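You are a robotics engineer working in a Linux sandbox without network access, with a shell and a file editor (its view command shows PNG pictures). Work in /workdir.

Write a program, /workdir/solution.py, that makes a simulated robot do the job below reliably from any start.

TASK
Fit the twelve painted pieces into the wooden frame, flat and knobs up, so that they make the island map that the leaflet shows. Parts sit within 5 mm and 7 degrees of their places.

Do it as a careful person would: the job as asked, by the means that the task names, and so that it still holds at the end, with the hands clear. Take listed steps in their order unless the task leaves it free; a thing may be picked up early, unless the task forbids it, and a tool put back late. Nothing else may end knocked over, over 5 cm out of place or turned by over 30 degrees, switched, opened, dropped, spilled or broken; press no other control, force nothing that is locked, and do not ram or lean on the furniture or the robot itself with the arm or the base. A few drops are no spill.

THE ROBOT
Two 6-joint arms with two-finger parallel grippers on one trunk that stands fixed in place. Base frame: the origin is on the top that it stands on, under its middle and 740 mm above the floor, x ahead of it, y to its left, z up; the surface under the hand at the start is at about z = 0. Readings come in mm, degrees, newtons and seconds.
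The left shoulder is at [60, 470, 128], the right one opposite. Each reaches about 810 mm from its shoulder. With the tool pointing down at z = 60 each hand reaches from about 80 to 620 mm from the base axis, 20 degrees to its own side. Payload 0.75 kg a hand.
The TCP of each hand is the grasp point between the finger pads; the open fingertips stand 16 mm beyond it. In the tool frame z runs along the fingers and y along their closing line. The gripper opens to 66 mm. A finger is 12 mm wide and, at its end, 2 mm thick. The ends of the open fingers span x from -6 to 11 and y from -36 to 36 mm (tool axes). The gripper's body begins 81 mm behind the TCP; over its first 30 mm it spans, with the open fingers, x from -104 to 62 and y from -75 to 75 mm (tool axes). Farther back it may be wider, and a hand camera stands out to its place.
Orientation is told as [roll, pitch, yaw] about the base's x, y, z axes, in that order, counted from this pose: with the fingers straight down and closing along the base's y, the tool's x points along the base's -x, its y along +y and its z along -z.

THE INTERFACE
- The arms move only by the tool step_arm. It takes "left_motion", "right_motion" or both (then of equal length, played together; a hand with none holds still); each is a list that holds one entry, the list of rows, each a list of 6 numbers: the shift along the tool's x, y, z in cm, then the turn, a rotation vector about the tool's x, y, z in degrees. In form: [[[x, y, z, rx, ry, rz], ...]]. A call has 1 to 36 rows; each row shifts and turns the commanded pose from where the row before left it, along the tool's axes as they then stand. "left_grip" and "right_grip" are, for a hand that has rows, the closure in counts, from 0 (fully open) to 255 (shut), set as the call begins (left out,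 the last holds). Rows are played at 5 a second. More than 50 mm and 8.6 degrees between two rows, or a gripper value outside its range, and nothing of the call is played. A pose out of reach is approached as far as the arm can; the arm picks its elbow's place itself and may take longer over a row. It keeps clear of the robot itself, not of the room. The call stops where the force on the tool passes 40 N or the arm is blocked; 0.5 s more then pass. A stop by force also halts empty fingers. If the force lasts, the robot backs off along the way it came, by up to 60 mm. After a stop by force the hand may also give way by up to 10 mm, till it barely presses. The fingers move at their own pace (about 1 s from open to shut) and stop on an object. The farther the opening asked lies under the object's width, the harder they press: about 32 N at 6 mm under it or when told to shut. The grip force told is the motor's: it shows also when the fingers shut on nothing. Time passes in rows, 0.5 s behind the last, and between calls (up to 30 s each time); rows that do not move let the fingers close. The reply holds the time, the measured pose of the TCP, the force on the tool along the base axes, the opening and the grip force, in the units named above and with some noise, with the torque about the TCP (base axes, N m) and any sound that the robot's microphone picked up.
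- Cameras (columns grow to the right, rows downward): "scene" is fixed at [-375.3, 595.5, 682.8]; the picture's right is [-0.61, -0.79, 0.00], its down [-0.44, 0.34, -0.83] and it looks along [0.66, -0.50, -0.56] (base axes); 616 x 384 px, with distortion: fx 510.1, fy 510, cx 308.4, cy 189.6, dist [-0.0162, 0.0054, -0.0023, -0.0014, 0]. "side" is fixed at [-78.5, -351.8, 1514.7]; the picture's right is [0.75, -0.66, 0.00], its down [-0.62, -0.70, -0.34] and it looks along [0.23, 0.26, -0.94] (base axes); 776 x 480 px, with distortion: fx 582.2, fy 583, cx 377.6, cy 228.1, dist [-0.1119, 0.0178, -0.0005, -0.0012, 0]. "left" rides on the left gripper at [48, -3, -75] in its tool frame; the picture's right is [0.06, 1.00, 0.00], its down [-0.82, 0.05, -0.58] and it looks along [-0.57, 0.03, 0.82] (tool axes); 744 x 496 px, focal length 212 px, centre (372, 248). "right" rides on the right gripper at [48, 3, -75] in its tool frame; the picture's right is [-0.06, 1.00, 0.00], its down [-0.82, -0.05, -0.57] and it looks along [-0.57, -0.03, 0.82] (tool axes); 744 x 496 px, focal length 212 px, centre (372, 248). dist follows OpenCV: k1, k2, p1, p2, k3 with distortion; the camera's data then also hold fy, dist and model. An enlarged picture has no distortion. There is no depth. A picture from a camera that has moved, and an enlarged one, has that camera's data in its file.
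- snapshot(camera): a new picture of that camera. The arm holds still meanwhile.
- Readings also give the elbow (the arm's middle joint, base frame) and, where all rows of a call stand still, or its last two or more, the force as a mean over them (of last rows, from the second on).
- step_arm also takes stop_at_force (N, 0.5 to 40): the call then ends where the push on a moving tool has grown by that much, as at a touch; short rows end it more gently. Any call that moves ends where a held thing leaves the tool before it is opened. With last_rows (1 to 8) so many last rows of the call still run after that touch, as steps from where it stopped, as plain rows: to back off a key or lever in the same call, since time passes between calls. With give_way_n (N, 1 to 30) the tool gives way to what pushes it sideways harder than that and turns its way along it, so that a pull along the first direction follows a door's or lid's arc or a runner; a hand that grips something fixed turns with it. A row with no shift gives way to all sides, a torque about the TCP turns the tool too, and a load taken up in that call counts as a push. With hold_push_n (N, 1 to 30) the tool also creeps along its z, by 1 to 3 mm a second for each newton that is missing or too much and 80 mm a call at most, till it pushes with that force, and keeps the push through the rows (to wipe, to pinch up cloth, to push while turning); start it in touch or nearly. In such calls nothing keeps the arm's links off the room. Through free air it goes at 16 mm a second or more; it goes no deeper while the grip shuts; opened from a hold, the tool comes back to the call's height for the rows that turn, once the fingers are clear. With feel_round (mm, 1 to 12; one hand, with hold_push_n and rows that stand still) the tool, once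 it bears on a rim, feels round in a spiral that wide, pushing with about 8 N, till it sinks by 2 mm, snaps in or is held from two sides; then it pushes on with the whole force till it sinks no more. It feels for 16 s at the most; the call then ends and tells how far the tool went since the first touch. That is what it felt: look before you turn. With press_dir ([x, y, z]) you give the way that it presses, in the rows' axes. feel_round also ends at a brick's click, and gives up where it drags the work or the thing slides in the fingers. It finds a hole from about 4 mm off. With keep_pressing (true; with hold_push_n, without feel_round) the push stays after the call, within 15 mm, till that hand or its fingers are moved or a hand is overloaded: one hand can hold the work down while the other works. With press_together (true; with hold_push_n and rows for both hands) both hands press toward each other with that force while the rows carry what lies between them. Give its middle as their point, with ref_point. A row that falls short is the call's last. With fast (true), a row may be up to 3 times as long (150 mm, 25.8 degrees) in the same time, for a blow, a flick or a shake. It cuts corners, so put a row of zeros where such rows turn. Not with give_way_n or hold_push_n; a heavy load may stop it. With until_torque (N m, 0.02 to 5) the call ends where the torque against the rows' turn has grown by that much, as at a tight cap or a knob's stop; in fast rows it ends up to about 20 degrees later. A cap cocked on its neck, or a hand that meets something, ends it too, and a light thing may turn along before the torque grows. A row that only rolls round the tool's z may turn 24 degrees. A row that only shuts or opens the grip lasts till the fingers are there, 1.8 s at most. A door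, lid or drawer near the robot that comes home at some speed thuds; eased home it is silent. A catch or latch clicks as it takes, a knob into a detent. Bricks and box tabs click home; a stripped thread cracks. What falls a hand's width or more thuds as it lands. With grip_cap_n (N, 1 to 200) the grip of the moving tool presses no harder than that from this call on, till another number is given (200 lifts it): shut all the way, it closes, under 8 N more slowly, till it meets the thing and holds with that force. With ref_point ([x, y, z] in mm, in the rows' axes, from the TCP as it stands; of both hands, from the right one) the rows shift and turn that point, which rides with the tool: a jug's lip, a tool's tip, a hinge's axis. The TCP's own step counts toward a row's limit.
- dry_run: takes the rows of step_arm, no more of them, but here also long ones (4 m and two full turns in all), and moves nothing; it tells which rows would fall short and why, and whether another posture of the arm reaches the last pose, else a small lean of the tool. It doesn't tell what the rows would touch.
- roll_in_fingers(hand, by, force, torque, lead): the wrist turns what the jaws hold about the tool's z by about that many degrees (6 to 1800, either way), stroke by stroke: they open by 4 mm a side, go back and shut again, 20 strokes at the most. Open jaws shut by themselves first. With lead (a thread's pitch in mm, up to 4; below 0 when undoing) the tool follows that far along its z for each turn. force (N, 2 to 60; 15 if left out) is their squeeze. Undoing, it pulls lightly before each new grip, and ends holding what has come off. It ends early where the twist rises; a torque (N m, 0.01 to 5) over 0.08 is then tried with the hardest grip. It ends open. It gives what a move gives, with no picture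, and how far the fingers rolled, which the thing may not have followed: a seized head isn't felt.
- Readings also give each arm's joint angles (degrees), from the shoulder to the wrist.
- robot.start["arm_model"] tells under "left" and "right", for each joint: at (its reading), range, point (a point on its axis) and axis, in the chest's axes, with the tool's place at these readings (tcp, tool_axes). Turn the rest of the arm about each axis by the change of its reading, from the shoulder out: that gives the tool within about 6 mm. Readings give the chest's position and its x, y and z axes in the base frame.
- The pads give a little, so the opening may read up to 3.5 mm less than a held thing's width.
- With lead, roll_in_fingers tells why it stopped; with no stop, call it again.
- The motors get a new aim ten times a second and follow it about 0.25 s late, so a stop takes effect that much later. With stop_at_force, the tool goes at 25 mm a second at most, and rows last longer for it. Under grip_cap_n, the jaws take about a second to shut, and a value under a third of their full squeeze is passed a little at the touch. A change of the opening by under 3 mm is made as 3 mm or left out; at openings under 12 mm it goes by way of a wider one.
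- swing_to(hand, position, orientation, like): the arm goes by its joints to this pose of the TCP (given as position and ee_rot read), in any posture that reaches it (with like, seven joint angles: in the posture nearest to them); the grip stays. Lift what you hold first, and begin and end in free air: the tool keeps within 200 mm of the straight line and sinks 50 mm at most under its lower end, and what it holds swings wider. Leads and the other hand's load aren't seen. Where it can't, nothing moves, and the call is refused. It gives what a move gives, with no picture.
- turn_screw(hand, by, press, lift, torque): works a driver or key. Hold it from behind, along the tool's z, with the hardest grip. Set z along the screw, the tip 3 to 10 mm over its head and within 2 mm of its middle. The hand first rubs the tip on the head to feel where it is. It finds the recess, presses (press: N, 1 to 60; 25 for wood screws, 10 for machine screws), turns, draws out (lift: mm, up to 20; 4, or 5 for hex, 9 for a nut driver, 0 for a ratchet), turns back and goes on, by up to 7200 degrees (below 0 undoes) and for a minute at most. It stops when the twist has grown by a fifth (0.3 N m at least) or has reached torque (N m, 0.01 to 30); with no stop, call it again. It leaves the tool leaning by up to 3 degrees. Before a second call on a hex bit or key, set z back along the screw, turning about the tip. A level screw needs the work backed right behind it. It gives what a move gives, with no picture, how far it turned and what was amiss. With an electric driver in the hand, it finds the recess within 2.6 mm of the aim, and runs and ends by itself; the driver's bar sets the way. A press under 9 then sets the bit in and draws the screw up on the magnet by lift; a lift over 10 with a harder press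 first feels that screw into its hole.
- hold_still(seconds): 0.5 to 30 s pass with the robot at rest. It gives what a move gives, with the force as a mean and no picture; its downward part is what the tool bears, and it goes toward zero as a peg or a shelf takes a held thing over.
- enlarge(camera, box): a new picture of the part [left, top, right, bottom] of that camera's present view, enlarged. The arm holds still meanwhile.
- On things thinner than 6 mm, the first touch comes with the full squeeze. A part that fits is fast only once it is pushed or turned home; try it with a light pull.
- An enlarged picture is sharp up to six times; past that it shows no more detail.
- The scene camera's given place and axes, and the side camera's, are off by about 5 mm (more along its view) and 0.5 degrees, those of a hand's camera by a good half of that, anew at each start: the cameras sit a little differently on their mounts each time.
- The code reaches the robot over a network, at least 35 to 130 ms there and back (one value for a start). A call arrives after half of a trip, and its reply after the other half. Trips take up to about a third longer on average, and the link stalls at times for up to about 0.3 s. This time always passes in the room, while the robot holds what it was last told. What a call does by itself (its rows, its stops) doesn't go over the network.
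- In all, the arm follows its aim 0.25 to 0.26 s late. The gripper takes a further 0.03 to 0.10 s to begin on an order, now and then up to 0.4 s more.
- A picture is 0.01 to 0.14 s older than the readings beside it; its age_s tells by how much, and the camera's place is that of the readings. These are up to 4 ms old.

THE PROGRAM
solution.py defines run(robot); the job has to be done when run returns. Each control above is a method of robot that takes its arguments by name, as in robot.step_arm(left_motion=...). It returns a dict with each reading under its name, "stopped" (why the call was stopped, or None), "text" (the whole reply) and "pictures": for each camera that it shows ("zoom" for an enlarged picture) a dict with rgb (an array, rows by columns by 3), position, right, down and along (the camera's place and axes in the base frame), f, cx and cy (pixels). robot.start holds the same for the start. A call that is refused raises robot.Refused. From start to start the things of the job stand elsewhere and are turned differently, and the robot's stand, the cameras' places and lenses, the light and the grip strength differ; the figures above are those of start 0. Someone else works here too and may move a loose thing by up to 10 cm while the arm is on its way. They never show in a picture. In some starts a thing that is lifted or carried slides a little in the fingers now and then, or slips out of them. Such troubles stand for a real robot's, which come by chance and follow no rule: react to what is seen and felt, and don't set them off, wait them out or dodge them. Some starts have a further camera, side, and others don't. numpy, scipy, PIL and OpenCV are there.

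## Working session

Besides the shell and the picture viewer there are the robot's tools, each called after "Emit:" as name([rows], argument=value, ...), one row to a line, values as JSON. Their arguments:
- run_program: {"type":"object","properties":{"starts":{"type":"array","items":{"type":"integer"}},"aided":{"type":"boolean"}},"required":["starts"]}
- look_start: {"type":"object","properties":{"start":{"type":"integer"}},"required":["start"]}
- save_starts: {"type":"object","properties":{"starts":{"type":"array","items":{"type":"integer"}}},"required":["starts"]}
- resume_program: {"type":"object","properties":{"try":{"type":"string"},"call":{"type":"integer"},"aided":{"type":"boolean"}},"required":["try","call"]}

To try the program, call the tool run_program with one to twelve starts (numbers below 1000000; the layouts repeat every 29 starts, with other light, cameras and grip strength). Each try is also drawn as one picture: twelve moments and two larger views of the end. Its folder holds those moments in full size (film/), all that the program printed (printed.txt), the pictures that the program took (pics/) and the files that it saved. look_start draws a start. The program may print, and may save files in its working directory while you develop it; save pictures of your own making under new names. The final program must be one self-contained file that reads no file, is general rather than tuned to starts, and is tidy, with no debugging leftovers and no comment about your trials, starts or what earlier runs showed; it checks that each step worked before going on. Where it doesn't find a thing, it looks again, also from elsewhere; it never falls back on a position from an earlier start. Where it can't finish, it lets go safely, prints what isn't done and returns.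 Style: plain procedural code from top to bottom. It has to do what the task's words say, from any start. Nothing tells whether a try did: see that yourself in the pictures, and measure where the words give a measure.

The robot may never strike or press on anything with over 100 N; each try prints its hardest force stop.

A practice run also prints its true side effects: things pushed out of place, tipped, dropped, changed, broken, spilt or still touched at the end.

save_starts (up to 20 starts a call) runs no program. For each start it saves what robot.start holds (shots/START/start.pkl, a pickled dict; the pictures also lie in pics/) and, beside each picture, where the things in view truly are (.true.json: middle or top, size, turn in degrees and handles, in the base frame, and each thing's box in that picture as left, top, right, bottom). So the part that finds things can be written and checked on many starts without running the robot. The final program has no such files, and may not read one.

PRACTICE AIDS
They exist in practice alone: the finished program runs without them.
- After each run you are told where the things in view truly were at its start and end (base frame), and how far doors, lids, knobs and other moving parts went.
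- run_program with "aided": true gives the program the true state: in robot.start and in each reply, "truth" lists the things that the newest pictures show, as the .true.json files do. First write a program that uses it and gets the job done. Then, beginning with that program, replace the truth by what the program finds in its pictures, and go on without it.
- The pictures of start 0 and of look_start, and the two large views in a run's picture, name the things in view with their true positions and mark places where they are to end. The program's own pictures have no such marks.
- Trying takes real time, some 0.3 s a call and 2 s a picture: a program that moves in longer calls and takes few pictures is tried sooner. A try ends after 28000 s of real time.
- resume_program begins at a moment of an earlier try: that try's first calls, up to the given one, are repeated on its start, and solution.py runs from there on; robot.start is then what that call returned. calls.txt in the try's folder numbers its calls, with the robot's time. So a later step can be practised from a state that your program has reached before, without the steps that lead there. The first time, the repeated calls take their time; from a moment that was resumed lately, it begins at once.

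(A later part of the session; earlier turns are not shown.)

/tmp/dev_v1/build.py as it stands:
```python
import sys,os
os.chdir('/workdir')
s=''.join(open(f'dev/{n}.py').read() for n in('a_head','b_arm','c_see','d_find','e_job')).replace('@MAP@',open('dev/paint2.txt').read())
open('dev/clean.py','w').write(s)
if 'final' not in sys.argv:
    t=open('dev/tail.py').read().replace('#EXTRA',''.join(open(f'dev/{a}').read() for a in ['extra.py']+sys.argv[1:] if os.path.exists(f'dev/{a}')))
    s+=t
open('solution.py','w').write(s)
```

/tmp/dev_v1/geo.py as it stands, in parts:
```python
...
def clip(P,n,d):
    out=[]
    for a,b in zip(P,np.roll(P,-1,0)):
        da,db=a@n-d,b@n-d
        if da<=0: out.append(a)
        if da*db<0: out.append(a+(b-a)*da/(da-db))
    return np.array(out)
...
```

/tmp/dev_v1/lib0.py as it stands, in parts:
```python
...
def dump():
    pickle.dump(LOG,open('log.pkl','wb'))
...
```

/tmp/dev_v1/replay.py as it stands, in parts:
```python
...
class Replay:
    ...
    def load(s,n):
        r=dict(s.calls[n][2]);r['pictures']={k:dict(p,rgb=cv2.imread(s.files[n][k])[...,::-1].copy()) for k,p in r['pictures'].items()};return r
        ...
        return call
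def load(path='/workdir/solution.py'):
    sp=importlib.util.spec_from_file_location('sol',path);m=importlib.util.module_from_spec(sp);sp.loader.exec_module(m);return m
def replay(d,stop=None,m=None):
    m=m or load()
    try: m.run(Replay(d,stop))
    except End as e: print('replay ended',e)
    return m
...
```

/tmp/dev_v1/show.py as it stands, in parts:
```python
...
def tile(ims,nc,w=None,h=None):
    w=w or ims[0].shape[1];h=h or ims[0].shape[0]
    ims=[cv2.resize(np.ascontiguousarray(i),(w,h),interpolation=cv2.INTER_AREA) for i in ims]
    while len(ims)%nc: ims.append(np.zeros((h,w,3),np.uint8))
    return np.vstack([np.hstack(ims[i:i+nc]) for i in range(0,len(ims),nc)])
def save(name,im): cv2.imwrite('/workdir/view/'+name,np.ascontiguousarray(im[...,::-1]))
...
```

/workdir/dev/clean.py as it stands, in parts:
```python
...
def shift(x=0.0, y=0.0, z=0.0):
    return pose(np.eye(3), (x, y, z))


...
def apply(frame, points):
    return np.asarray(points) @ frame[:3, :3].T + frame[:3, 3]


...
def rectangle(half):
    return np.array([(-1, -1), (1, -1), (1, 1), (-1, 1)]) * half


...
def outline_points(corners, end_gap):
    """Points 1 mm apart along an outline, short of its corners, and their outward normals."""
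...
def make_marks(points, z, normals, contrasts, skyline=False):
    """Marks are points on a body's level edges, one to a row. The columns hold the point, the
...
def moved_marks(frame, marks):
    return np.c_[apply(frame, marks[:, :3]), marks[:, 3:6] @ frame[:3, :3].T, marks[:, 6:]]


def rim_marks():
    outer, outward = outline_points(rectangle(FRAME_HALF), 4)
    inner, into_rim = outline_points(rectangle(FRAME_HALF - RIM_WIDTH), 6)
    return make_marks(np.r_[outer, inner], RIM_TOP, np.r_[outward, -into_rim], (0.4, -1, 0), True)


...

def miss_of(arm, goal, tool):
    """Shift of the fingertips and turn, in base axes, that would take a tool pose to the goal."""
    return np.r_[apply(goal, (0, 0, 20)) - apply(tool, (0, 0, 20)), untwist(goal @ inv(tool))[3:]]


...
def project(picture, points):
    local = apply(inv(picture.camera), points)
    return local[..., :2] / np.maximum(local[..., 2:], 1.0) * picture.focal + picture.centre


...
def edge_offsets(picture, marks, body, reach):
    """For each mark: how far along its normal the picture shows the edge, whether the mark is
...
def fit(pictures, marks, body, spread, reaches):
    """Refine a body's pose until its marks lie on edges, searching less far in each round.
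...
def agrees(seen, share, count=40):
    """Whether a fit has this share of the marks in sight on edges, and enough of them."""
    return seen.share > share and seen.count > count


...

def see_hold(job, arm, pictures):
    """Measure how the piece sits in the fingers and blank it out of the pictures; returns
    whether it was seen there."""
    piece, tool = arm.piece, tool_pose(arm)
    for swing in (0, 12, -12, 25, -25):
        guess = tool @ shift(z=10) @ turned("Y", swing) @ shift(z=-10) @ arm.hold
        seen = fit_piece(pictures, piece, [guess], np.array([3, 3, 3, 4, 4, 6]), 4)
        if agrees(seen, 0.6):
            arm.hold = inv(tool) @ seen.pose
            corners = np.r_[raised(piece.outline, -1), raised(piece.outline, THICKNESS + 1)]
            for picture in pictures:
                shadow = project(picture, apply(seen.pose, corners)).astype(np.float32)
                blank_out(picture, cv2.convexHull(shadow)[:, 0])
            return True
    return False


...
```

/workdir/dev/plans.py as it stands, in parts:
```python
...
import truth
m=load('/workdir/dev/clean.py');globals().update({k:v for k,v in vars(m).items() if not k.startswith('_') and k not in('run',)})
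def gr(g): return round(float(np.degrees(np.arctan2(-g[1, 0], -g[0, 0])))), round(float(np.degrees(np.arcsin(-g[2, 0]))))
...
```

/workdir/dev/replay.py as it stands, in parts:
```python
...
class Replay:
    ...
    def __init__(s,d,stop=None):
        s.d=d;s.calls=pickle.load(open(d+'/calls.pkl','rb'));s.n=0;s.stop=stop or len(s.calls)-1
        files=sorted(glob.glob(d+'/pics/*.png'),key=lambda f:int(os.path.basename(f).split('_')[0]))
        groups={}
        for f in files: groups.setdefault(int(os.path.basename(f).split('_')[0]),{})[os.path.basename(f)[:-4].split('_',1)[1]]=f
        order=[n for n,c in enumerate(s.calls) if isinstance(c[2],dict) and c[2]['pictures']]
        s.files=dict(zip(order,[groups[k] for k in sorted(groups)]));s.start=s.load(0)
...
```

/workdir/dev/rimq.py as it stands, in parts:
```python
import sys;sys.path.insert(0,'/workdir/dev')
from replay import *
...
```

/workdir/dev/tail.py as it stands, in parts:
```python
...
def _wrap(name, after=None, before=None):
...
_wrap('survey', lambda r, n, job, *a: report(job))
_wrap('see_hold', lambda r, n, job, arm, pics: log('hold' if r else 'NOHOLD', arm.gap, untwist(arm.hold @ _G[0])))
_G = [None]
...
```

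View /workdir/runs/032_start1000/film.png

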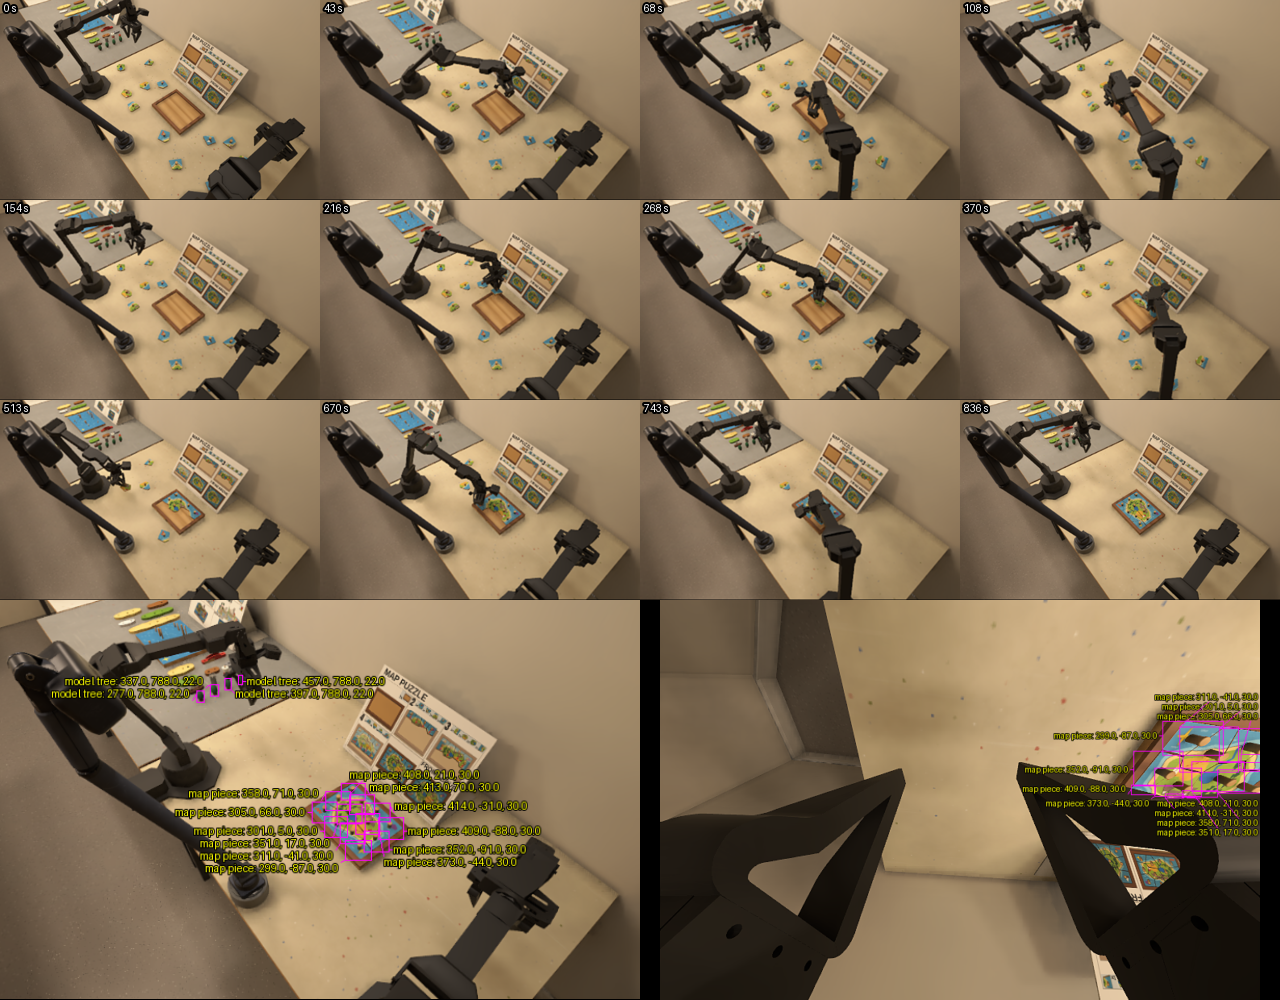

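```bash
cd /workdir && ls runs/032_start1000; cat runs/032_start1000/printed.txt; awk '{printf "%s", ($4=="step_arm"?".":($4=="snapshot"?"S":($4=="enlarge"?"E":($4=="dry_run"?"d":"W"))))} NR%100==0{print " " NR}' runs/032_start1000/calls.txt; ls runs/032_start1000/pics | grep png | head -400 | tr '\n' ' ' | cut -c1-300
```

```text
calls.txt
film
film.png
pics
printed.txt
solution.py
Trouble: the frame is not where it was
All twelve pieces lie in place.
WWd.d.Sd..SEd..SEd..SEd..SEd...SEd..SEd..SESd.d..SEd..SEd..SEd..SEd...SEd..SEd..SEd..Sd..SEEEEEd..SE 100
EEd..SEd..SEd..Sd..Sd.d..SEd..SEEd..Sd..SEd.dd..SE.........SEd..SE.......d.dd..SEd..SEdd..SE.......S 200
Ed..SE..SE..SE.....SE..............SEdd..SE.........SEd..SE..SE..SE....SE..............SEd.dd..SE... 300
.....SEd..SE..SE..SE....SE..............SEd.dd..SE..........SEd..SE........d.dd..SE........SEd..SE.. 400
SE.SE...SE..............SEdd..SE........SEd..SE........d.dd..SE.......SEd..SE..SE...SE...SE......... 500
.....SEdd..SE.........SEd..SE..SE....SE.....SE..............SEdd..SE........SEd..SE..SE..SE....SE... 600
........SEd.dd..SE..........SEd..SE..SE.......SE....SE..............SEd.dd..SE..........SEd..SEdd..S 700
E.......d..SEd..SE.SE.SE.SEd.d..SE.SE.SE.SEd.dd..SE......SEd..SE..SE.....SE...SE........SEdd..SE.... 800
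......SEd...SE..SE...SE...SE.......SEd.dd..SE.......SEd..SE..SE...SE...SE.........SEd.dd..SE........ 900
...SEd..SE..SE.........SE..SE.........SEd..SE.SE.SE.SE.SE.SEd.d..SE.SE.SE.SE.SE.SEd.000_left.png 000_right.png 000_scene.png 000_side.png 008_left.png 012_left.png 013_zoom.png 018_left.png 019_zoom.png 024_left.png 025_zoom.png 030_left.png 031_zoom.png 037_left.png 038_zoom.png 043_left.png 044_zoom.png 048_left.png 049_zoom.png 050_right.png 057_right.png 058_zoom.png 063_right.
```

```bash
cd /workdir && sed -n 686,702p runs/032_start1000/calls.txt | tr '\n' ';'; ls runs/032_start1000/pics | grep png | awk -F_ '$1>560 && $1<720' | tr '\n' ' '
```

```text
686 600.2 s step_arm;687 601.4 s step_arm;688 602.1 s step_arm;689 602.1 s snapshot;690 602.2 s enlarge;691 602.3 s dry_run;692 605.1 s step_arm;693 605.9 s step_arm;694 605.9 s snapshot;695 606.0 s enlarge;696 606.4 s dry_run;697 606.5 s dry_run;698 608.6 s step_arm;699 609.4 s step_arm;700 609.4 s snapshot;701 609.5 s enlarge;702 610.5 s step_arm;565_left.png 566_zoom.png 570_left.png 571_zoom.png 574_left.png 575_zoom.png 580_left.png 581_zoom.png 588_left.png 589_zoom.png 604_left.png 605_zoom.png 610_left.png 611_zoom.png 621_left.png 622_zoom.png 626_left.png 627_zoom.png 630_left.png 631_zoom.png 634_left.png 635_zoom.png 640_left.png 641_zoom.png 653_left.png 654_zoom.png 662_right.png 663_zoom.png 674_right.png 675_zoom.png 679_right.png 680_zoom.png 683_right.png 684_zoom.png 692_right.png 693_zoom.png 699_right.png 700_zoom.png 715_right.png 716_zoom.png 
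```

```bash
cd /workdir && cat > dev/fpics.py <<'EOF'
import sys,glob,os,cv2,numpy as np
sys.path.insert(0,'/workdir/dev')
from show import *
d=sys.argv[1];calls=[l.split() for l in open(d+'/calls.txt') if l[0].isdigit()]
shots=[int(c[0]) for c in calls if c[3] in('snapshot','enlarge')]
files=sorted((f for f in glob.glob(d+'/pics/*.png') if not os.path.basename(f).startswith('000_')),key=lambda f:int(os.path.basename(f).split('_')[0]))
print(len(shots),len(files));m=dict(zip(shots,files));ims=[]
for n in map(int,sys.argv[2:]):
    n=min(k for k in m if k>=n);im=cv2.imread(m[n])[...,::-1].copy();print(n,m[n])
    cv2.putText(im,str(n),(5,20),0,.6,(255,255,255),2);ims.append(im)
save('a.png',tile(ims,2))
EOF
python3 dev/fpics.py runs/032_start1000 689 690 694 695
```

```text
295 295
689 runs/032_start1000/pics/736_left.png
690 runs/032_start1000/pics/737_zoom.png
694 runs/032_start1000/pics/741_left.png
695 runs/032_start1000/pics/742_zoom.png
```

View /workdir/view/a.png

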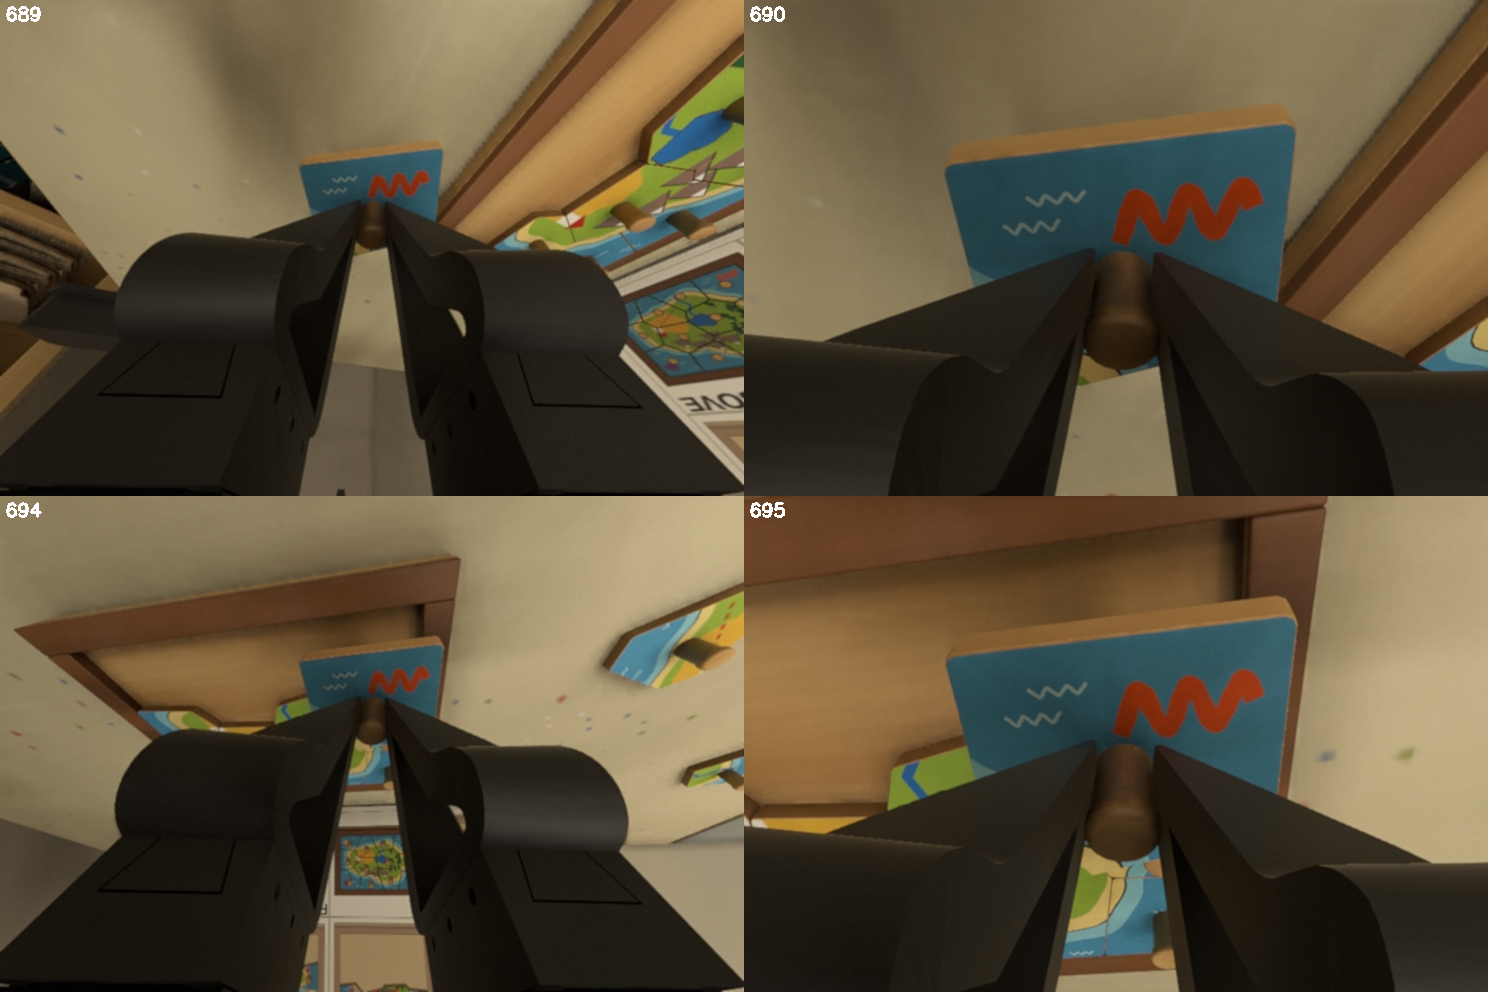

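```bash
cd /workdir && grep -n "miss_of(\|see_hold(\|moved_marks" dev/[a-e]_*.py dev/tail.py | cut -c1-140 && cat > /tmp/e.py <<'EOF'
import re
for n in ('a_head','b_arm','c_see','d_find','e_job'):
    p=f'/workdir/dev/{n}.py'; s=open(p).read()
    s=s.replace('miss_of(arm, ','miss_of(').replace('see_hold(job, arm,','see_hold(arm,')
    s=re.sub(r'def moved_marks.*?\n\n\n','',s,flags=re.S)
    open(p,'w').write(s)
p='/workdir/dev/tail.py'; s=open(p).read()
s=s.replace("_wrap('see_hold', lambda r, n, job, arm, pics","_wrap('see_hold', lambda r, n, arm, pics")
open(p,'w').write(s)
EOF
python3 /tmp/e.py; grep -n "miss_of(" -A1 dev/b_arm.py; python3 dev/build.py; diff dev/final_v1.py dev/clean.py
```

```text
dev/a_head.py:268:def moved_marks(frame, marks):
dev/b_arm.py:232:def miss_of(arm, goal, tool):
dev/b_arm.py:239:    return np.column_stack([100 * miss_of(arm, tool_pose(arm, arm.joints + step), tool)
dev/b_arm.py:245:    miss, slope = miss_of(arm, goal, tool_pose(arm)), jacobian(arm)[:, 1]
dev/e_job.py:131:def see_hold(job, arm, pictures):
dev/e_job.py:151:    if not (holds_knob(arm) and see_hold(job, arm, pictures)):
dev/e_job.py:268:    see_hold(job, arm, look(job, arm, tool_pose(arm) @ arm.hold))
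232:def miss_of(goal, tool):
233-    """Shift of the fingertips and turn, in base axes, that would take a tool pose to the goal."""
--
239:    return np.column_stack([100 * miss_of(tool_pose(arm, arm.joints + step), tool)
240-                            for step in np.eye(6) / 100])
--
245:    miss, slope = miss_of(goal, tool_pose(arm)), jacobian(arm)[:, 1]
246-    return miss - slope * miss[2] / slope[2]
321,324d320
< def moved_marks(frame, marks):
<     return np.c_[apply(frame, marks[:, :3]), marks[:, 3:6] @ frame[:3, :3].T, marks[:, 6:]]
< 
< 
589c585
< def miss_of(arm, goal, tool):
---
> def miss_of(goal, tool):
596c592
<     return np.column_stack([100 * miss_of(arm, tool_pose(arm, arm.joints + step), tool)
---
>     return np.column_stack([100 * miss_of(tool_pose(arm, arm.joints + step), tool)
602c598
<     miss, slope = miss_of(arm, goal, tool_pose(arm)), jacobian(arm)[:, 1]
---
>     miss, slope = miss_of(goal, tool_pose(arm)), jacobian(arm)[:, 1]
1218c1214
< def see_hold(job, arm, pictures):
---
> def see_hold(arm, pictures):
1238c1234
<     if not (holds_knob(arm) and see_hold(job, arm, pictures)):
---
>     if not (holds_knob(arm) and see_hold(arm, pictures)):
1355c1351
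<     see_hold(job, arm, look(job, arm, tool_pose(arm) @ arm.hold))
---
>     see_hold(arm, look(job, arm, tool_pose(arm) @ arm.hold))
```

Emit:
run_program(starts=[1000])

```text
start 1000: the program ran to its end; ended at 819 s after 997 calls; force stops 0; side effects: none; picture: runs/033_start1000/film.png
truly, at the start (base frame, mm): map piece middle [367.0, -251.0, 14.0], turned 71.0 degrees; map piece middle [172.0, 182.0, 14.0], turned -3.0 degrees; map piece middle [438.0, -335.0, 14.0], turned -8.0 degrees; map piece middle [416.0, 211.0, 14.0], turned -11.0 degrees; map piece middle [138.0, -243.0, 14.0], turned -120.0 degrees; map piece middle [292.0, 517.0, 14.0], turned -123.0 degrees; map piece middle [198.0, 290.0, 14.0], turned -78.0 degrees; map piece middle [402.0, -430.0, 14.0], turned -72.0 degrees; map piece middle [192.0, -90.0, 14.0], turned -150.0 degrees; map piece middle [480.0, 432.0, 14.0], turned -161.0 degrees; map piece middle [325.0, 267.0, 14.0], turned 0.0 degrees; map piece middle [208.0, -422.0, 14.0], turned 157.0 degrees
truly, at the end (base frame, mm): map piece middle [413.0, 71.0, 30.0], turned -90.0 degrees; map piece middle [408.0, 22.0, 30.0], turned -90.0 degrees; map piece middle [414.0, -29.0, 30.0], turned -90.0 degrees; map piece middle [409.0, -88.0, 30.0], turned -90.0 degrees; map piece middle [358.0, 73.0, 30.0], turned -90.0 degrees; map piece middle [351.0, 16.0, 30.0], turned -90.0 degrees; map piece middle [373.0, -44.0, 30.0], turned -90.0 degrees; map piece middle [352.0, -91.0, 30.0], turned -90.0 degrees; map piece middle [305.0, 66.0, 30.0], turned -90.0 degrees; map piece middle [301.0, 4.0, 30.0], turned -90.0 degrees; map piece middle [311.0, -41.0, 30.0], turned -90.0 degrees; map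 piece middle [299.0, -87.0, 30.0], turned -90.0 degrees; model tree middle [277.0, 788.0, 22.0], turned -90.0 degrees; model tree middle [337.0, 788.0, 22.0], turned -90.0 degrees; model tree middle [397.0, 788.0, 22.0], turned -90.0 degrees; model tree middle [457.0, 788.0, 22.0], turned -90.0 degrees
Trouble: the frame is not where it was
All twelve pieces lie in place.
```

```bash
cd /workdir && grep -n "see_tray TROUBLE" -B8 runs/033_start1000/verbose.txt | cut -c1-150; cat > dev/rimset.py <<'EOF'
# collect all rim fits of a run (pictures, guess, result) into a pickle
import sys;sys.path.insert(0,'/workdir/dev')
from replay import *
m=load(sys.argv[1]+'/solution.py');out=[]
f=m.fit
def g(pics,marks,body,spread,reaches):
    r=f(pics,marks,body,spread,reaches)
    if tuple(reaches)==(6,3.5,2,1.2): out.append((m._N[0],[dict(rgb=p.rgb.astype(np.float16),camera=p.camera,focal=p.focal,centre=p.centre) for p in pics],body,r.pose,int(r.count),float(r.share)))
    return r
m.fit=g
replay(sys.argv[1],int(sys.argv[2]) if len(sys.argv)>2 else None,m)
out.sort(key=lambda o:o[-1]);print([(o[0],o[-2],round(o[-1],2)) for o in out[:10]])
pickle.dump(out[:6]+out[6::6],open('/tmp/rim_'+os.path.basename(sys.argv[1])+'.pkl','wb'))
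EOF
(python3 dev/rimset.py runs/033_start1000 & python3 dev/rimset.py runs/031_start103 900; wait)
```

```text
439-[686 410s]   fit_piece 8 (array([304.8 ,  65.18,  29.2 , -90.32,   0.53]), 557, 0.99)
440-[686 410s] hold 10.9 [ 1.28  0.   -2.3   0.34 -0.07  0.83]
441-[686 410s] tray [360.85  -9.81   0.03 -90.05   0.03]
442-[686 410s] piece in tray [ 1.64 -2.19 13.13 -0.27  0.54]
443-[686 410s] entry [0.6 0.6 0.  0.  0. ] 1.49
444-[687 411s] settle True 1 0.52 [ 0.11 -0.02  0.    0.23 -0.11 -0.07] 0.45
445-[690 412s]   fit_piece 8 (array([308.35,  64.79,  29.72, -89.99,   0.94]), 557, 0.99)
446-[690 412s] hold 10.9 [ 1.26 -0.   -2.28  0.32  0.03  0.82]
447:[690 412s] see_tray TROUBLE the frame is not where it was
Trouble: injected: does not go into its gap
Trouble: the frame is not where it was
replay ended 901 step_arm
[(817, 54, 0.4), (792, 124, 0.69), (788, 229, 0.78), (813, 108, 0.85), (691, 459, 0.89), (848, 528, 0.95), (625, 99, 0.96), (744, 539, 0.97), (741, 681, 0.97), (536, 202, 0.98)]
Trouble: the frame is not where it was
All twelve pieces lie in place.
[(690, 175, 0.38), (669, 203, 0.41), (686, 156, 0.47), (678, 352, 0.77), (682, 369, 0.78), (773, 674, 0.82), (765, 950, 0.86), (779, 669, 0.88), (769, 671, 0.89), (673, 412, 0.89)]
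```

```bash
cd /workdir && cat > dev/rimv.py <<'EOF'
import sys;sys.path.insert(0,'/workdir/dev')
from replay import *
from show import *
from types import SimpleNamespace
m=load('/workdir/dev/clean.py')
S=pickle.load(open('/tmp/rim_033_start1000.pkl','rb'))[:4]+pickle.load(open('/tmp/rim_031_start103.pkl','rb'))[:2]
ims=[]
for n,pics,guess,res,c,sh in [S[i] for i in map(int,sys.argv[1:])]:
    pics=[SimpleNamespace(**dict(p,rgb=p['rgb'].astype(np.float32))) for p in pics]
    print(n,c,sh,guess[:3,3],res[:3,3],'eye',m.apply(np.linalg.inv(res),pics[0].camera[:3,3]))
    marks=m.rim_marks()
    for p in pics:
        im=(np.nan_to_num(p.rgb)*170).clip(0,255).astype(np.uint8).copy()
        off,seen,found,_=m.edge_offsets(p,marks,res,1.2)
        for q,s,f,o in zip(m.project(p,m.apply(res,marks[:,:3])),seen,found,off):
            if s: cv2.circle(im,tuple(int(v) for v in q.round()),1,(0,255,0) if f and abs(o)<.4 else (255,0,0),-1)
        ims.append(im)
save('a.png',tile(ims,2))
EOF
python3 dev/rimv.py 0 1 4
```

```text
690 175 0.3796095444685466 [360.84604971  -9.80713332   0.        ] [ 3.61519413e+02 -9.76218353e+00 -1.77280334e-01] eye [ -82.58410061 -113.82823682  121.04889936]
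669 203 0.4134419551934827 [357.47470791  -9.92797577   0.        ] [ 3.61513890e+02 -9.89547929e+00 -2.65652285e-01] eye [ -83.50272584 -117.08230996  152.1445853 ]
817 54 0.40298507462686567 [304.60872069 -61.82240077   0.        ] [ 3.04611372e+02 -6.18785519e+01 -3.73779515e-03] eye [ -47.0808952  -106.77069118  123.76645351]
```

View /workdir/view/a.png

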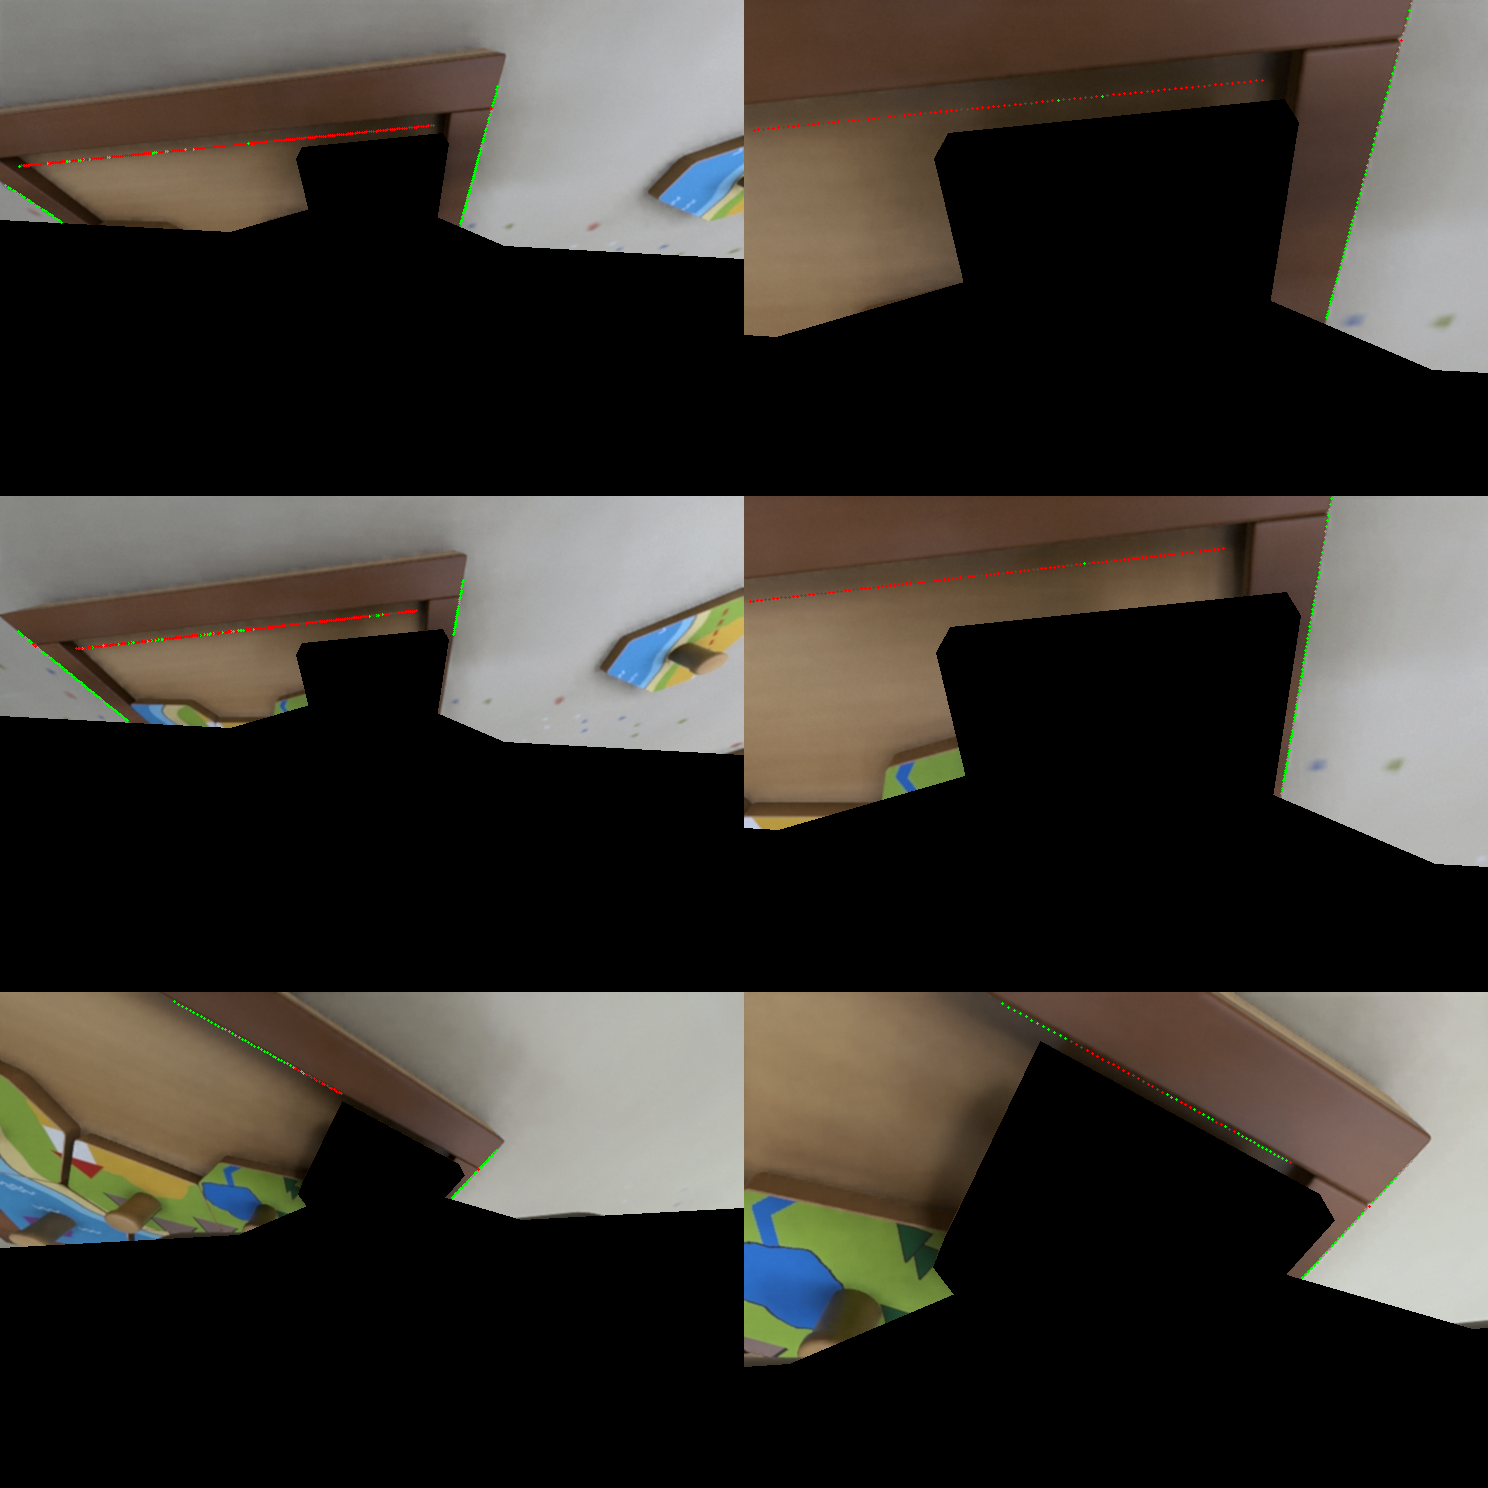

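```bash
cd /workdir && cat > dev/rimset.py <<'EOF'
# collect rim fits of a run (pictures, guess, result) into a pickle
import sys;sys.path.insert(0,'/workdir/dev')
from replay import *
m=load(sys.argv[1]+'/solution.py');out=[];far=[]
f=m.fit
def g(pics,marks,body,spread,reaches):
    r=f(pics,marks,body,spread,reaches)
    if len(marks)>1200 and marks[0,9]>0: (out if tuple(reaches)==(6,3.5,2,1.2) else far).append((m._N[0],[dict(rgb=p.rgb.astype(np.float16),camera=p.camera,focal=p.focal,centre=p.centre) for p in pics],body,r.pose,int(r.count),float(r.share),spread,reaches))
    return r
m.fit=g
replay(sys.argv[1],int(sys.argv[2]) if len(sys.argv)>2 else None,m)
out.sort(key=lambda o:o[-3]);print(sys.argv[1],[(o[0],o[4],round(o[5],2)) for o in out[:5]],len(far))
pickle.dump(out[:8]+out[8::7]+far,open('/tmp/rim_'+os.path.basename(sys.argv[1])+'.pkl','wb'))
EOF
export OMP_NUM_THREADS=1 OPENBLAS_NUM_THREADS=1
df -h /tmp | tail -1
(for r in 033_start1000 030_start100 030_start102 026_start38; do python3 dev/rimset.py runs/$r | tail -1; done) & (python3 dev/rimset.py runs/031_start103 900 | tail -1; for r in 031_start104 026_start84 022_start51; do python3 dev/rimset.py runs/$r | tail -1; done); wait
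```

```text
/dev/vda        252G   17G   65G  21% /
runs/031_start103 [(817, 54, 0.4), (792, 124, 0.69), (788, 229, 0.78), (813, 108, 0.85), (691, 459, 0.89)] 16
runs/033_start1000 [(690, 175, 0.38), (669, 203, 0.41), (686, 156, 0.47), (678, 352, 0.77), (682, 369, 0.78)] 15
runs/030_start100 [(872, 183, 0.94), (459, 426, 0.95), (636, 410, 0.95), (863, 182, 0.95), (877, 146, 0.95)] 14
runs/031_start104 [(610, 290, 0.95), (640, 441, 0.96), (620, 289, 0.97), (933, 392, 0.97), (1096, 407, 0.97)] 16
runs/026_start84 [(343, 189, 0.61), (349, 206, 0.65), (898, 167, 0.7), (870, 166, 0.71), (892, 168, 0.73)] 17
runs/030_start102 [(478, 314, 0.81), (803, 150, 0.91), (225, 181, 0.92), (217, 185, 0.94), (511, 224, 0.94)] 14
runs/022_start51 [(837, 476, 0.7), (817, 367, 0.76), (804, 377, 0.77), (800, 395, 0.84), (721, 378, 0.88)] 15
runs/026_start38 [(466, 386, 0.65), (735, 414, 0.78), (731, 342, 0.79), (757, 441, 0.82), (745, 301, 0.82)] 14
```

```bash
cd /workdir && cat > dev/rimt.py <<'EOF'
import sys;sys.path.insert(0,'/workdir/dev')
from replay import *
from types import SimpleNamespace
m=load('/workdir/dev/clean.py');np.set_printoptions(precision=2,suppress=True,linewidth=220)
def marks(k,b=0):
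    outer,outward=m.outline_points(m.rectangle(m.FRAME_HALF),4);inner,into=m.outline_points(m.rectangle(m.FRAME_HALF-m.RIM_WIDTH),6)
    return np.r_[m.make_marks(outer,m.RIM_TOP,outward,(0.4,-1,0),True),m.make_marks(inner,m.RIM_TOP,-into,(k,-1,b),True)]
KS=[0.4,0.55,0.65,0.75,0.85];M=[marks(k) for k in KS]
for f in sorted(glob.glob('/tmp/rim_*.pkl')):
    near=[];far=[]
    for n,pics,guess,res,c,sh,spread,reaches in pickle.load(open(f,'rb')):
        pics=[SimpleNamespace(**dict(p,rgb=p['rgb'].astype(np.float32))) for p in pics]
        R=[m.fit(pics,mk,guess,spread,reaches) for mk in M]
        row=[(r.share,np.linalg.norm((r.pose-res)[:2,3])) for r in R]
        (near if len(reaches)==4 else far).append(row)
        if min(r.share for r in R)<0.6 or max(x[1] for x in row)>0.6: print('   ',n,len(reaches),np.array(row).T.ravel())
    near,far=np.array(near),np.array(far)
    print(f[9:-4],'near min',near[...,0].min(0),'mean',near[...,0].mean(0),'far min',far[...,0].min(0),'mean',far[...,0].mean(0))
EOF
python3 dev/rimt.py
```

```text
    66 5 [0.54 0.54 0.54 0.54 0.54 0.01 0.01 0.01 0.01 0.01]
022_start51 near min [0.69 0.69 0.66 0.63 0.61] mean [0.93 0.94 0.94 0.94 0.94] far min [0.54 0.54 0.54 0.54 0.54] mean [0.94 0.94 0.94 0.94 0.94]
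    66 5 [0.53 0.53 0.53 0.53 0.53 0.06 0.06 0.06 0.06 0.06]
026_start38 near min [0.65 0.68 0.69 0.64 0.65] mean [0.91 0.91 0.92 0.91 0.92] far min [0.53 0.53 0.53 0.53 0.53] mean [0.95 0.95 0.95 0.95 0.94]
    71 5 [0.53 0.53 0.53 0.53 0.53 0.02 0.02 0.02 0.02 0.02]
026_start84 near min [0.61 0.61 0.61 0.61 0.61] mean [0.86 0.86 0.86 0.86 0.86] far min [0.53 0.53 0.53 0.53 0.53] mean [0.9  0.91 0.91 0.91 0.9 ]
    66 5 [0.49 0.49 0.49 0.49 0.49 0.06 0.06 0.06 0.06 0.06]
030_start100 near min [0.94 0.94 0.94 0.94 0.94] mean [0.97 0.97 0.97 0.97 0.97] far min [0.49 0.49 0.49 0.49 0.49] mean [0.94 0.94 0.94 0.94 0.94]
    61 5 [ 0.95  0.94  0.78  0.78  0.78  0.01  0.24 18.45 18.45 18.45]
030_start102 near min [0.8 0.8 0.8 0.8 0.8] mean [0.96 0.96 0.96 0.96 0.96] far min [0.82 0.82 0.78 0.78 0.78] mean [0.96 0.96 0.95 0.95 0.95]
    817 4 [0.41 0.79 0.87 0.92 0.98 0.   0.15 0.16 0.19 0.22]
    22 5 [0.49 0.98 0.98 0.99 0.99 0.01 5.84 5.91 5.96 6.03]
    66 5 [0.51 0.51 0.51 0.51 0.51 0.01 0.01 0.01 0.01 0.01]
031_start103 near min [0.41 0.72 0.8  0.84 0.89] mean [0.9  0.93 0.94 0.96 0.98] far min [0.49 0.51 0.51 0.51 0.51] mean [0.87 0.91 0.91 0.91 0.9 ]
    66 5 [0.57 0.57 0.57 0.57 0.57 0.01 0.01 0.01 0.01 0.01]
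031_start104 near min [0.95 0.95 0.95 0.95 0.95] mean [0.99 0.99 0.99 0.99 0.99] far min [0.57 0.57 0.57 0.57 0.57] mean [0.94 0.94 0.95 0.95 0.94]
    690 4 [0.38 0.88 0.9  0.94 0.92 0.02 4.36 4.39 4.42 4.46]
    669 4 [0.42 0.83 0.85 0.86 0.89 0.02 4.52 4.55 4.59 4.64]
    686 4 [0.47 0.75 0.78 0.81 0.84 0.   3.69 3.71 3.75 3.81]
    66 5 [0.55 0.55 0.55 0.55 0.55 0.01 0.01 0.01 0.01 0.01]
033_start1000 near min [0.38 0.75 0.78 0.81 0.84] mean [0.86 0.93 0.93 0.95 0.95] far min [0.55 0.55 0.55 0.55 0.55] mean [0.94 0.94 0.94 0.94 0.94]
```

```bash
cd /workdir && cat > dev/rimt2.py <<'EOF'
import sys;sys.path.insert(0,'/workdir/dev')
from replay import *
from types import SimpleNamespace
from collections import Counter
m=load('/workdir/dev/clean.py');np.set_printoptions(precision=2,suppress=True,linewidth=220)
def marks(k,b=0):
    outer,outward=m.outline_points(m.rectangle(m.FRAME_HALF),4);inner,into=m.outline_points(m.rectangle(m.FRAME_HALF-m.RIM_WIDTH),6)
    return np.r_[m.make_marks(outer,m.RIM_TOP,outward,(0.4,-1,0),True),m.make_marks(inner,m.RIM_TOP,-into,(k,-1,b),True)]
M={k:marks(k) for k in (0.4,0.62)};rng=np.random.default_rng(0);C=Counter();E=[]
for f in sorted(glob.glob('/tmp/rim_*.pkl'))[int(sys.argv[1])::2]:
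    for n,pics,guess,res,c,sh,spread,reaches in pickle.load(open(f,'rb')):
        if len(reaches)==4 or sh<0.85: continue
        pics=[SimpleNamespace(**dict(p,rgb=p['rgb'].astype(np.float32))) for p in pics]
        E.append(np.linalg.norm((guess-res)[:2,3]))
        for t in range(2):
            g=m.shift(*rng.normal(0,7,2))@guess
            for k,mk in M.items():
                R=[m.fit(pics,mk,g@m.shift(*s),spread,reaches) for s in ((0,0),(8,8),(8,-8),(-8,8),(-8,-8))]
                for name,r in (('one',R[0]),('five',max(R,key=lambda r:r.count))):
                    ok=m.agrees(r,0.7,150);e=np.linalg.norm((r.pose-res)[:2,3])
                    C[k,name,'rej' if not ok else 'good' if e<2 else 'WRONG']+=1
print(sorted(C.items()));print(np.sort(E)[::-1][:12])
EOF
export OMP_NUM_THREADS=1 OPENBLAS_NUM_THREADS=1; time (python3 dev/rimt2.py 0 & python3 dev/rimt2.py 1; wait)
```

```text
[((0.4, 'five', 'WRONG'), 6), ((0.4, 'five', 'good'), 88), ((0.4, 'five', 'rej'), 4), ((0.4, 'one', 'WRONG'), 6), ((0.4, 'one', 'good'), 89), ((0.4, 'one', 'rej'), 3), ((0.62, 'five', 'WRONG'), 6), ((0.62, 'five', 'good'), 88), ((0.62, 'five', 'rej'), 4), ((0.62, 'one', 'WRONG'), 6), ((0.62, 'one', 'good'), 88), ((0.62, 'one', 'rej'), 4)]
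[8.81 8.43 5.46 5.39 5.36 5.28 5.   4.52 4.49 4.32 4.28 3.91]
[((0.4, 'five', 'WRONG'), 10), ((0.4, 'five', 'good'), 100), ((0.4, 'one', 'WRONG'), 3), ((0.4, 'one', 'good'), 102), ((0.4, 'one', 'rej'), 5), ((0.62, 'five', 'WRONG'), 9), ((0.62, 'five', 'good'), 99), ((0.62, 'five', 'rej'), 2), ((0.62, 'one', 'WRONG'), 5), ((0.62, 'one', 'good'), 100), ((0.62, 'one', 'rej'), 5)]
[18.61 10.97  9.95  9.42  7.95  6.99  6.88  6.53  5.68  5.05  4.93  4.64]
real	0m50.828s
user	1m33.372s
sys	0m0.882s
```

```bash
cd /workdir && sed -i "s/^                    C\[k,name.*/&\n                    if ok and e>=2 and k>0.5: print(f[9:-4],n,name,'ref',c,round(sh,2),'new',r.count,round(r.share,2),m.untwist(np.linalg.inv(res)@r.pose),np.sqrt(np.diag(r.covariance))[:3],'guess',m.untwist(np.linalg.inv(res)@guess)[:3])/" dev/rimt2.py; export OMP_NUM_THREADS=1 OPENBLAS_NUM_THREADS=1; (python3 dev/rimt2.py 0 > /tmp/a.txt & python3 dev/rimt2.py 1 > /tmp/b.txt; wait); grep -h ref /tmp/a.txt /tmp/b.txt
```

```text
022_start51 17 five ref 785 0.98 new 842 0.89 [ -4.25   8.56 -16.7    0.11  -0.07  -0.03] [0.16 0.36 0.41] guess [-3.15 -0.06 -1.71]
022_start51 22 one ref 666 1.0 new 651 0.9 [ -4.85  10.12 -31.4   -0.33  -0.13  -0.01] [0.76 0.14 2.36] guess [ 1.8  -2.84  0.66]
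022_start51 22 five ref 666 1.0 new 693 0.73 [15.29 -0.07 -0.22  0.23 -0.   -0.01] [0.29 0.77 2.46] guess [ 1.8  -2.84  0.66]
026_start84 22 one ref 787 0.96 new 532 0.75 [-0.47 15.67 -0.38  4.22  1.87 -0.31] [0.24 0.15 1.47] guess [-6.07 -9.17  0.54]
026_start84 66 five ref 649 0.98 new 670 0.97 [  2.49  -3.34 -15.86   1.01  -0.12   0.04] [0.54 0.26 1.9 ] guess [-4.05 -9.09 -0.01]
026_start84 66 five ref 649 0.98 new 662 0.98 [  2.18  -2.84 -14.56  -0.79  -0.13   0.03] [1.02 0.14 3.77] guess [-4.05 -9.09 -0.01]
026_start84 87 five ref 627 1.0 new 629 0.95 [ 2.14 -1.6  -6.41 -1.04  1.32 -0.32] [0.21 0.14 0.51] guess [ 2.39 -1.65 -6.46]
030_start102 17 five ref 867 0.99 new 889 0.78 [ -4.15  11.8  -15.77   0.07  -0.03  -0.02] [0.1  0.27 0.24] guess [-5.56  5.7  -3.28]
030_start102 33 five ref 682 0.99 new 766 0.99 [-10.75  -2.91 -17.02  -0.01  -0.05   0.01] [0.41 0.08 0.39] guess [-0.48 -0.18 -0.26]
030_start102 38 one ref 688 0.98 new 574 0.86 [ 2.76 -6.88  3.55  2.43 -0.85 -1.34] [7.18 1.27 1.98] guess [ 0.71  0.3  -0.2 ]
030_start102 61 one ref 670 0.95 new 487 0.72 [ 0.45  2.51  7.12  1.07 -0.14  0.06] [0.26 2.38 7.82] guess [-18.39  -2.84  -0.1 ]
031_start104 33 five ref 672 1.0 new 755 1.0 [-10.76  -3.18 -16.35  -0.02  -0.05   0.01] [0.36 0.09 0.32] guess [0.25 0.55 0.13]
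031_start104 72 five ref 613 0.99 new 665 0.99 [ 10.82  -3.32 -16.52  -0.01  -0.03   0.01] [0.61 0.1  0.51] guess [ 0.01 -0.38 -0.5 ]
031_start104 82 one ref 632 0.99 new 578 0.93 [-15.52  -0.03  -0.1    0.11  -0.     0.  ] [0.24 0.28 0.88] guess [ 0.35  0.06 -0.29]
026_start38 61 one ref 628 1.0 new 419 0.72 [ 0.03 15.55 -0.44 -0.16  0.29 -0.05] [ 2.26  4.01 19.77] guess [4.97 0.58 0.09]
030_start100 17 five ref 848 0.98 new 865 0.96 [ -0.05 -15.61  -0.09  -0.    -0.1    0.01] [0.18 0.17 0.33] guess [ 8.03 -2.46 -2.14]
030_start100 27 one ref 566 0.95 new 607 0.99 [-1.45  1.48 -4.78  0.01 -3.14 -0.02] [0.12 0.16 0.23] guess [-1.84  1.47 -5.1 ]
030_start100 27 five ref 566 0.95 new 607 0.99 [-1.45  1.48 -4.78  0.01 -3.14 -0.02] [0.12 0.16 0.23] guess [-1.84  1.47 -5.1 ]
030_start100 27 one ref 566 0.95 new 569 0.89 [ -4.03   3.42 -10.72   0.04  -7.69  -0.07] [0.31 0.24 0.43] guess [-1.84  1.47 -5.1 ]
030_start100 27 five ref 566 0.95 new 607 0.99 [-1.45  1.48 -4.77  0.01 -3.14 -0.02] [0.12 0.16 0.23] guess [-1.84  1.47 -5.1 ]
030_start100 38 five ref 563 1.0 new 582 0.95 [ 10.46   6.02 -10.26   0.14   0.23   0.13] [0.99 0.29 0.2 ] guess [0.43 0.43 0.58]
030_start100 61 one ref 677 1.0 new 667 0.99 [  2.34  12.25 -14.69   0.02   0.03   0.02] [0.67 0.34 2.  ] guess [-0.98 -0.24  0.42]
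031_start103 56 five ref 738 0.89 new 786 0.87 [  4.03   7.01 -16.56   0.11   0.09   0.03] [0.18 0.34 0.48] guess [5.82 6.62 0.01]
033_start1000 22 five ref 677 1.0 new 694 0.73 [15.16 -0.25 -0.57  0.71  0.    0.  ] [0.25 1.01 2.04] guess [ 0.91 -0.83  0.31]
033_start1000 27 one ref 621 1.0 new 412 0.72 [15.02  0.07 -0.87 -0.68  0.    0.01] [0.33 0.62 1.8 ] guess [-0.31 -0.11 -0.26]
033_start1000 77 one ref 605 1.0 new 504 0.83 [-5.01 -1.33  2.14  2.16 -0.51  0.65] [0.58 0.93 1.93] guess [-0.92 -0.35  0.22]
```

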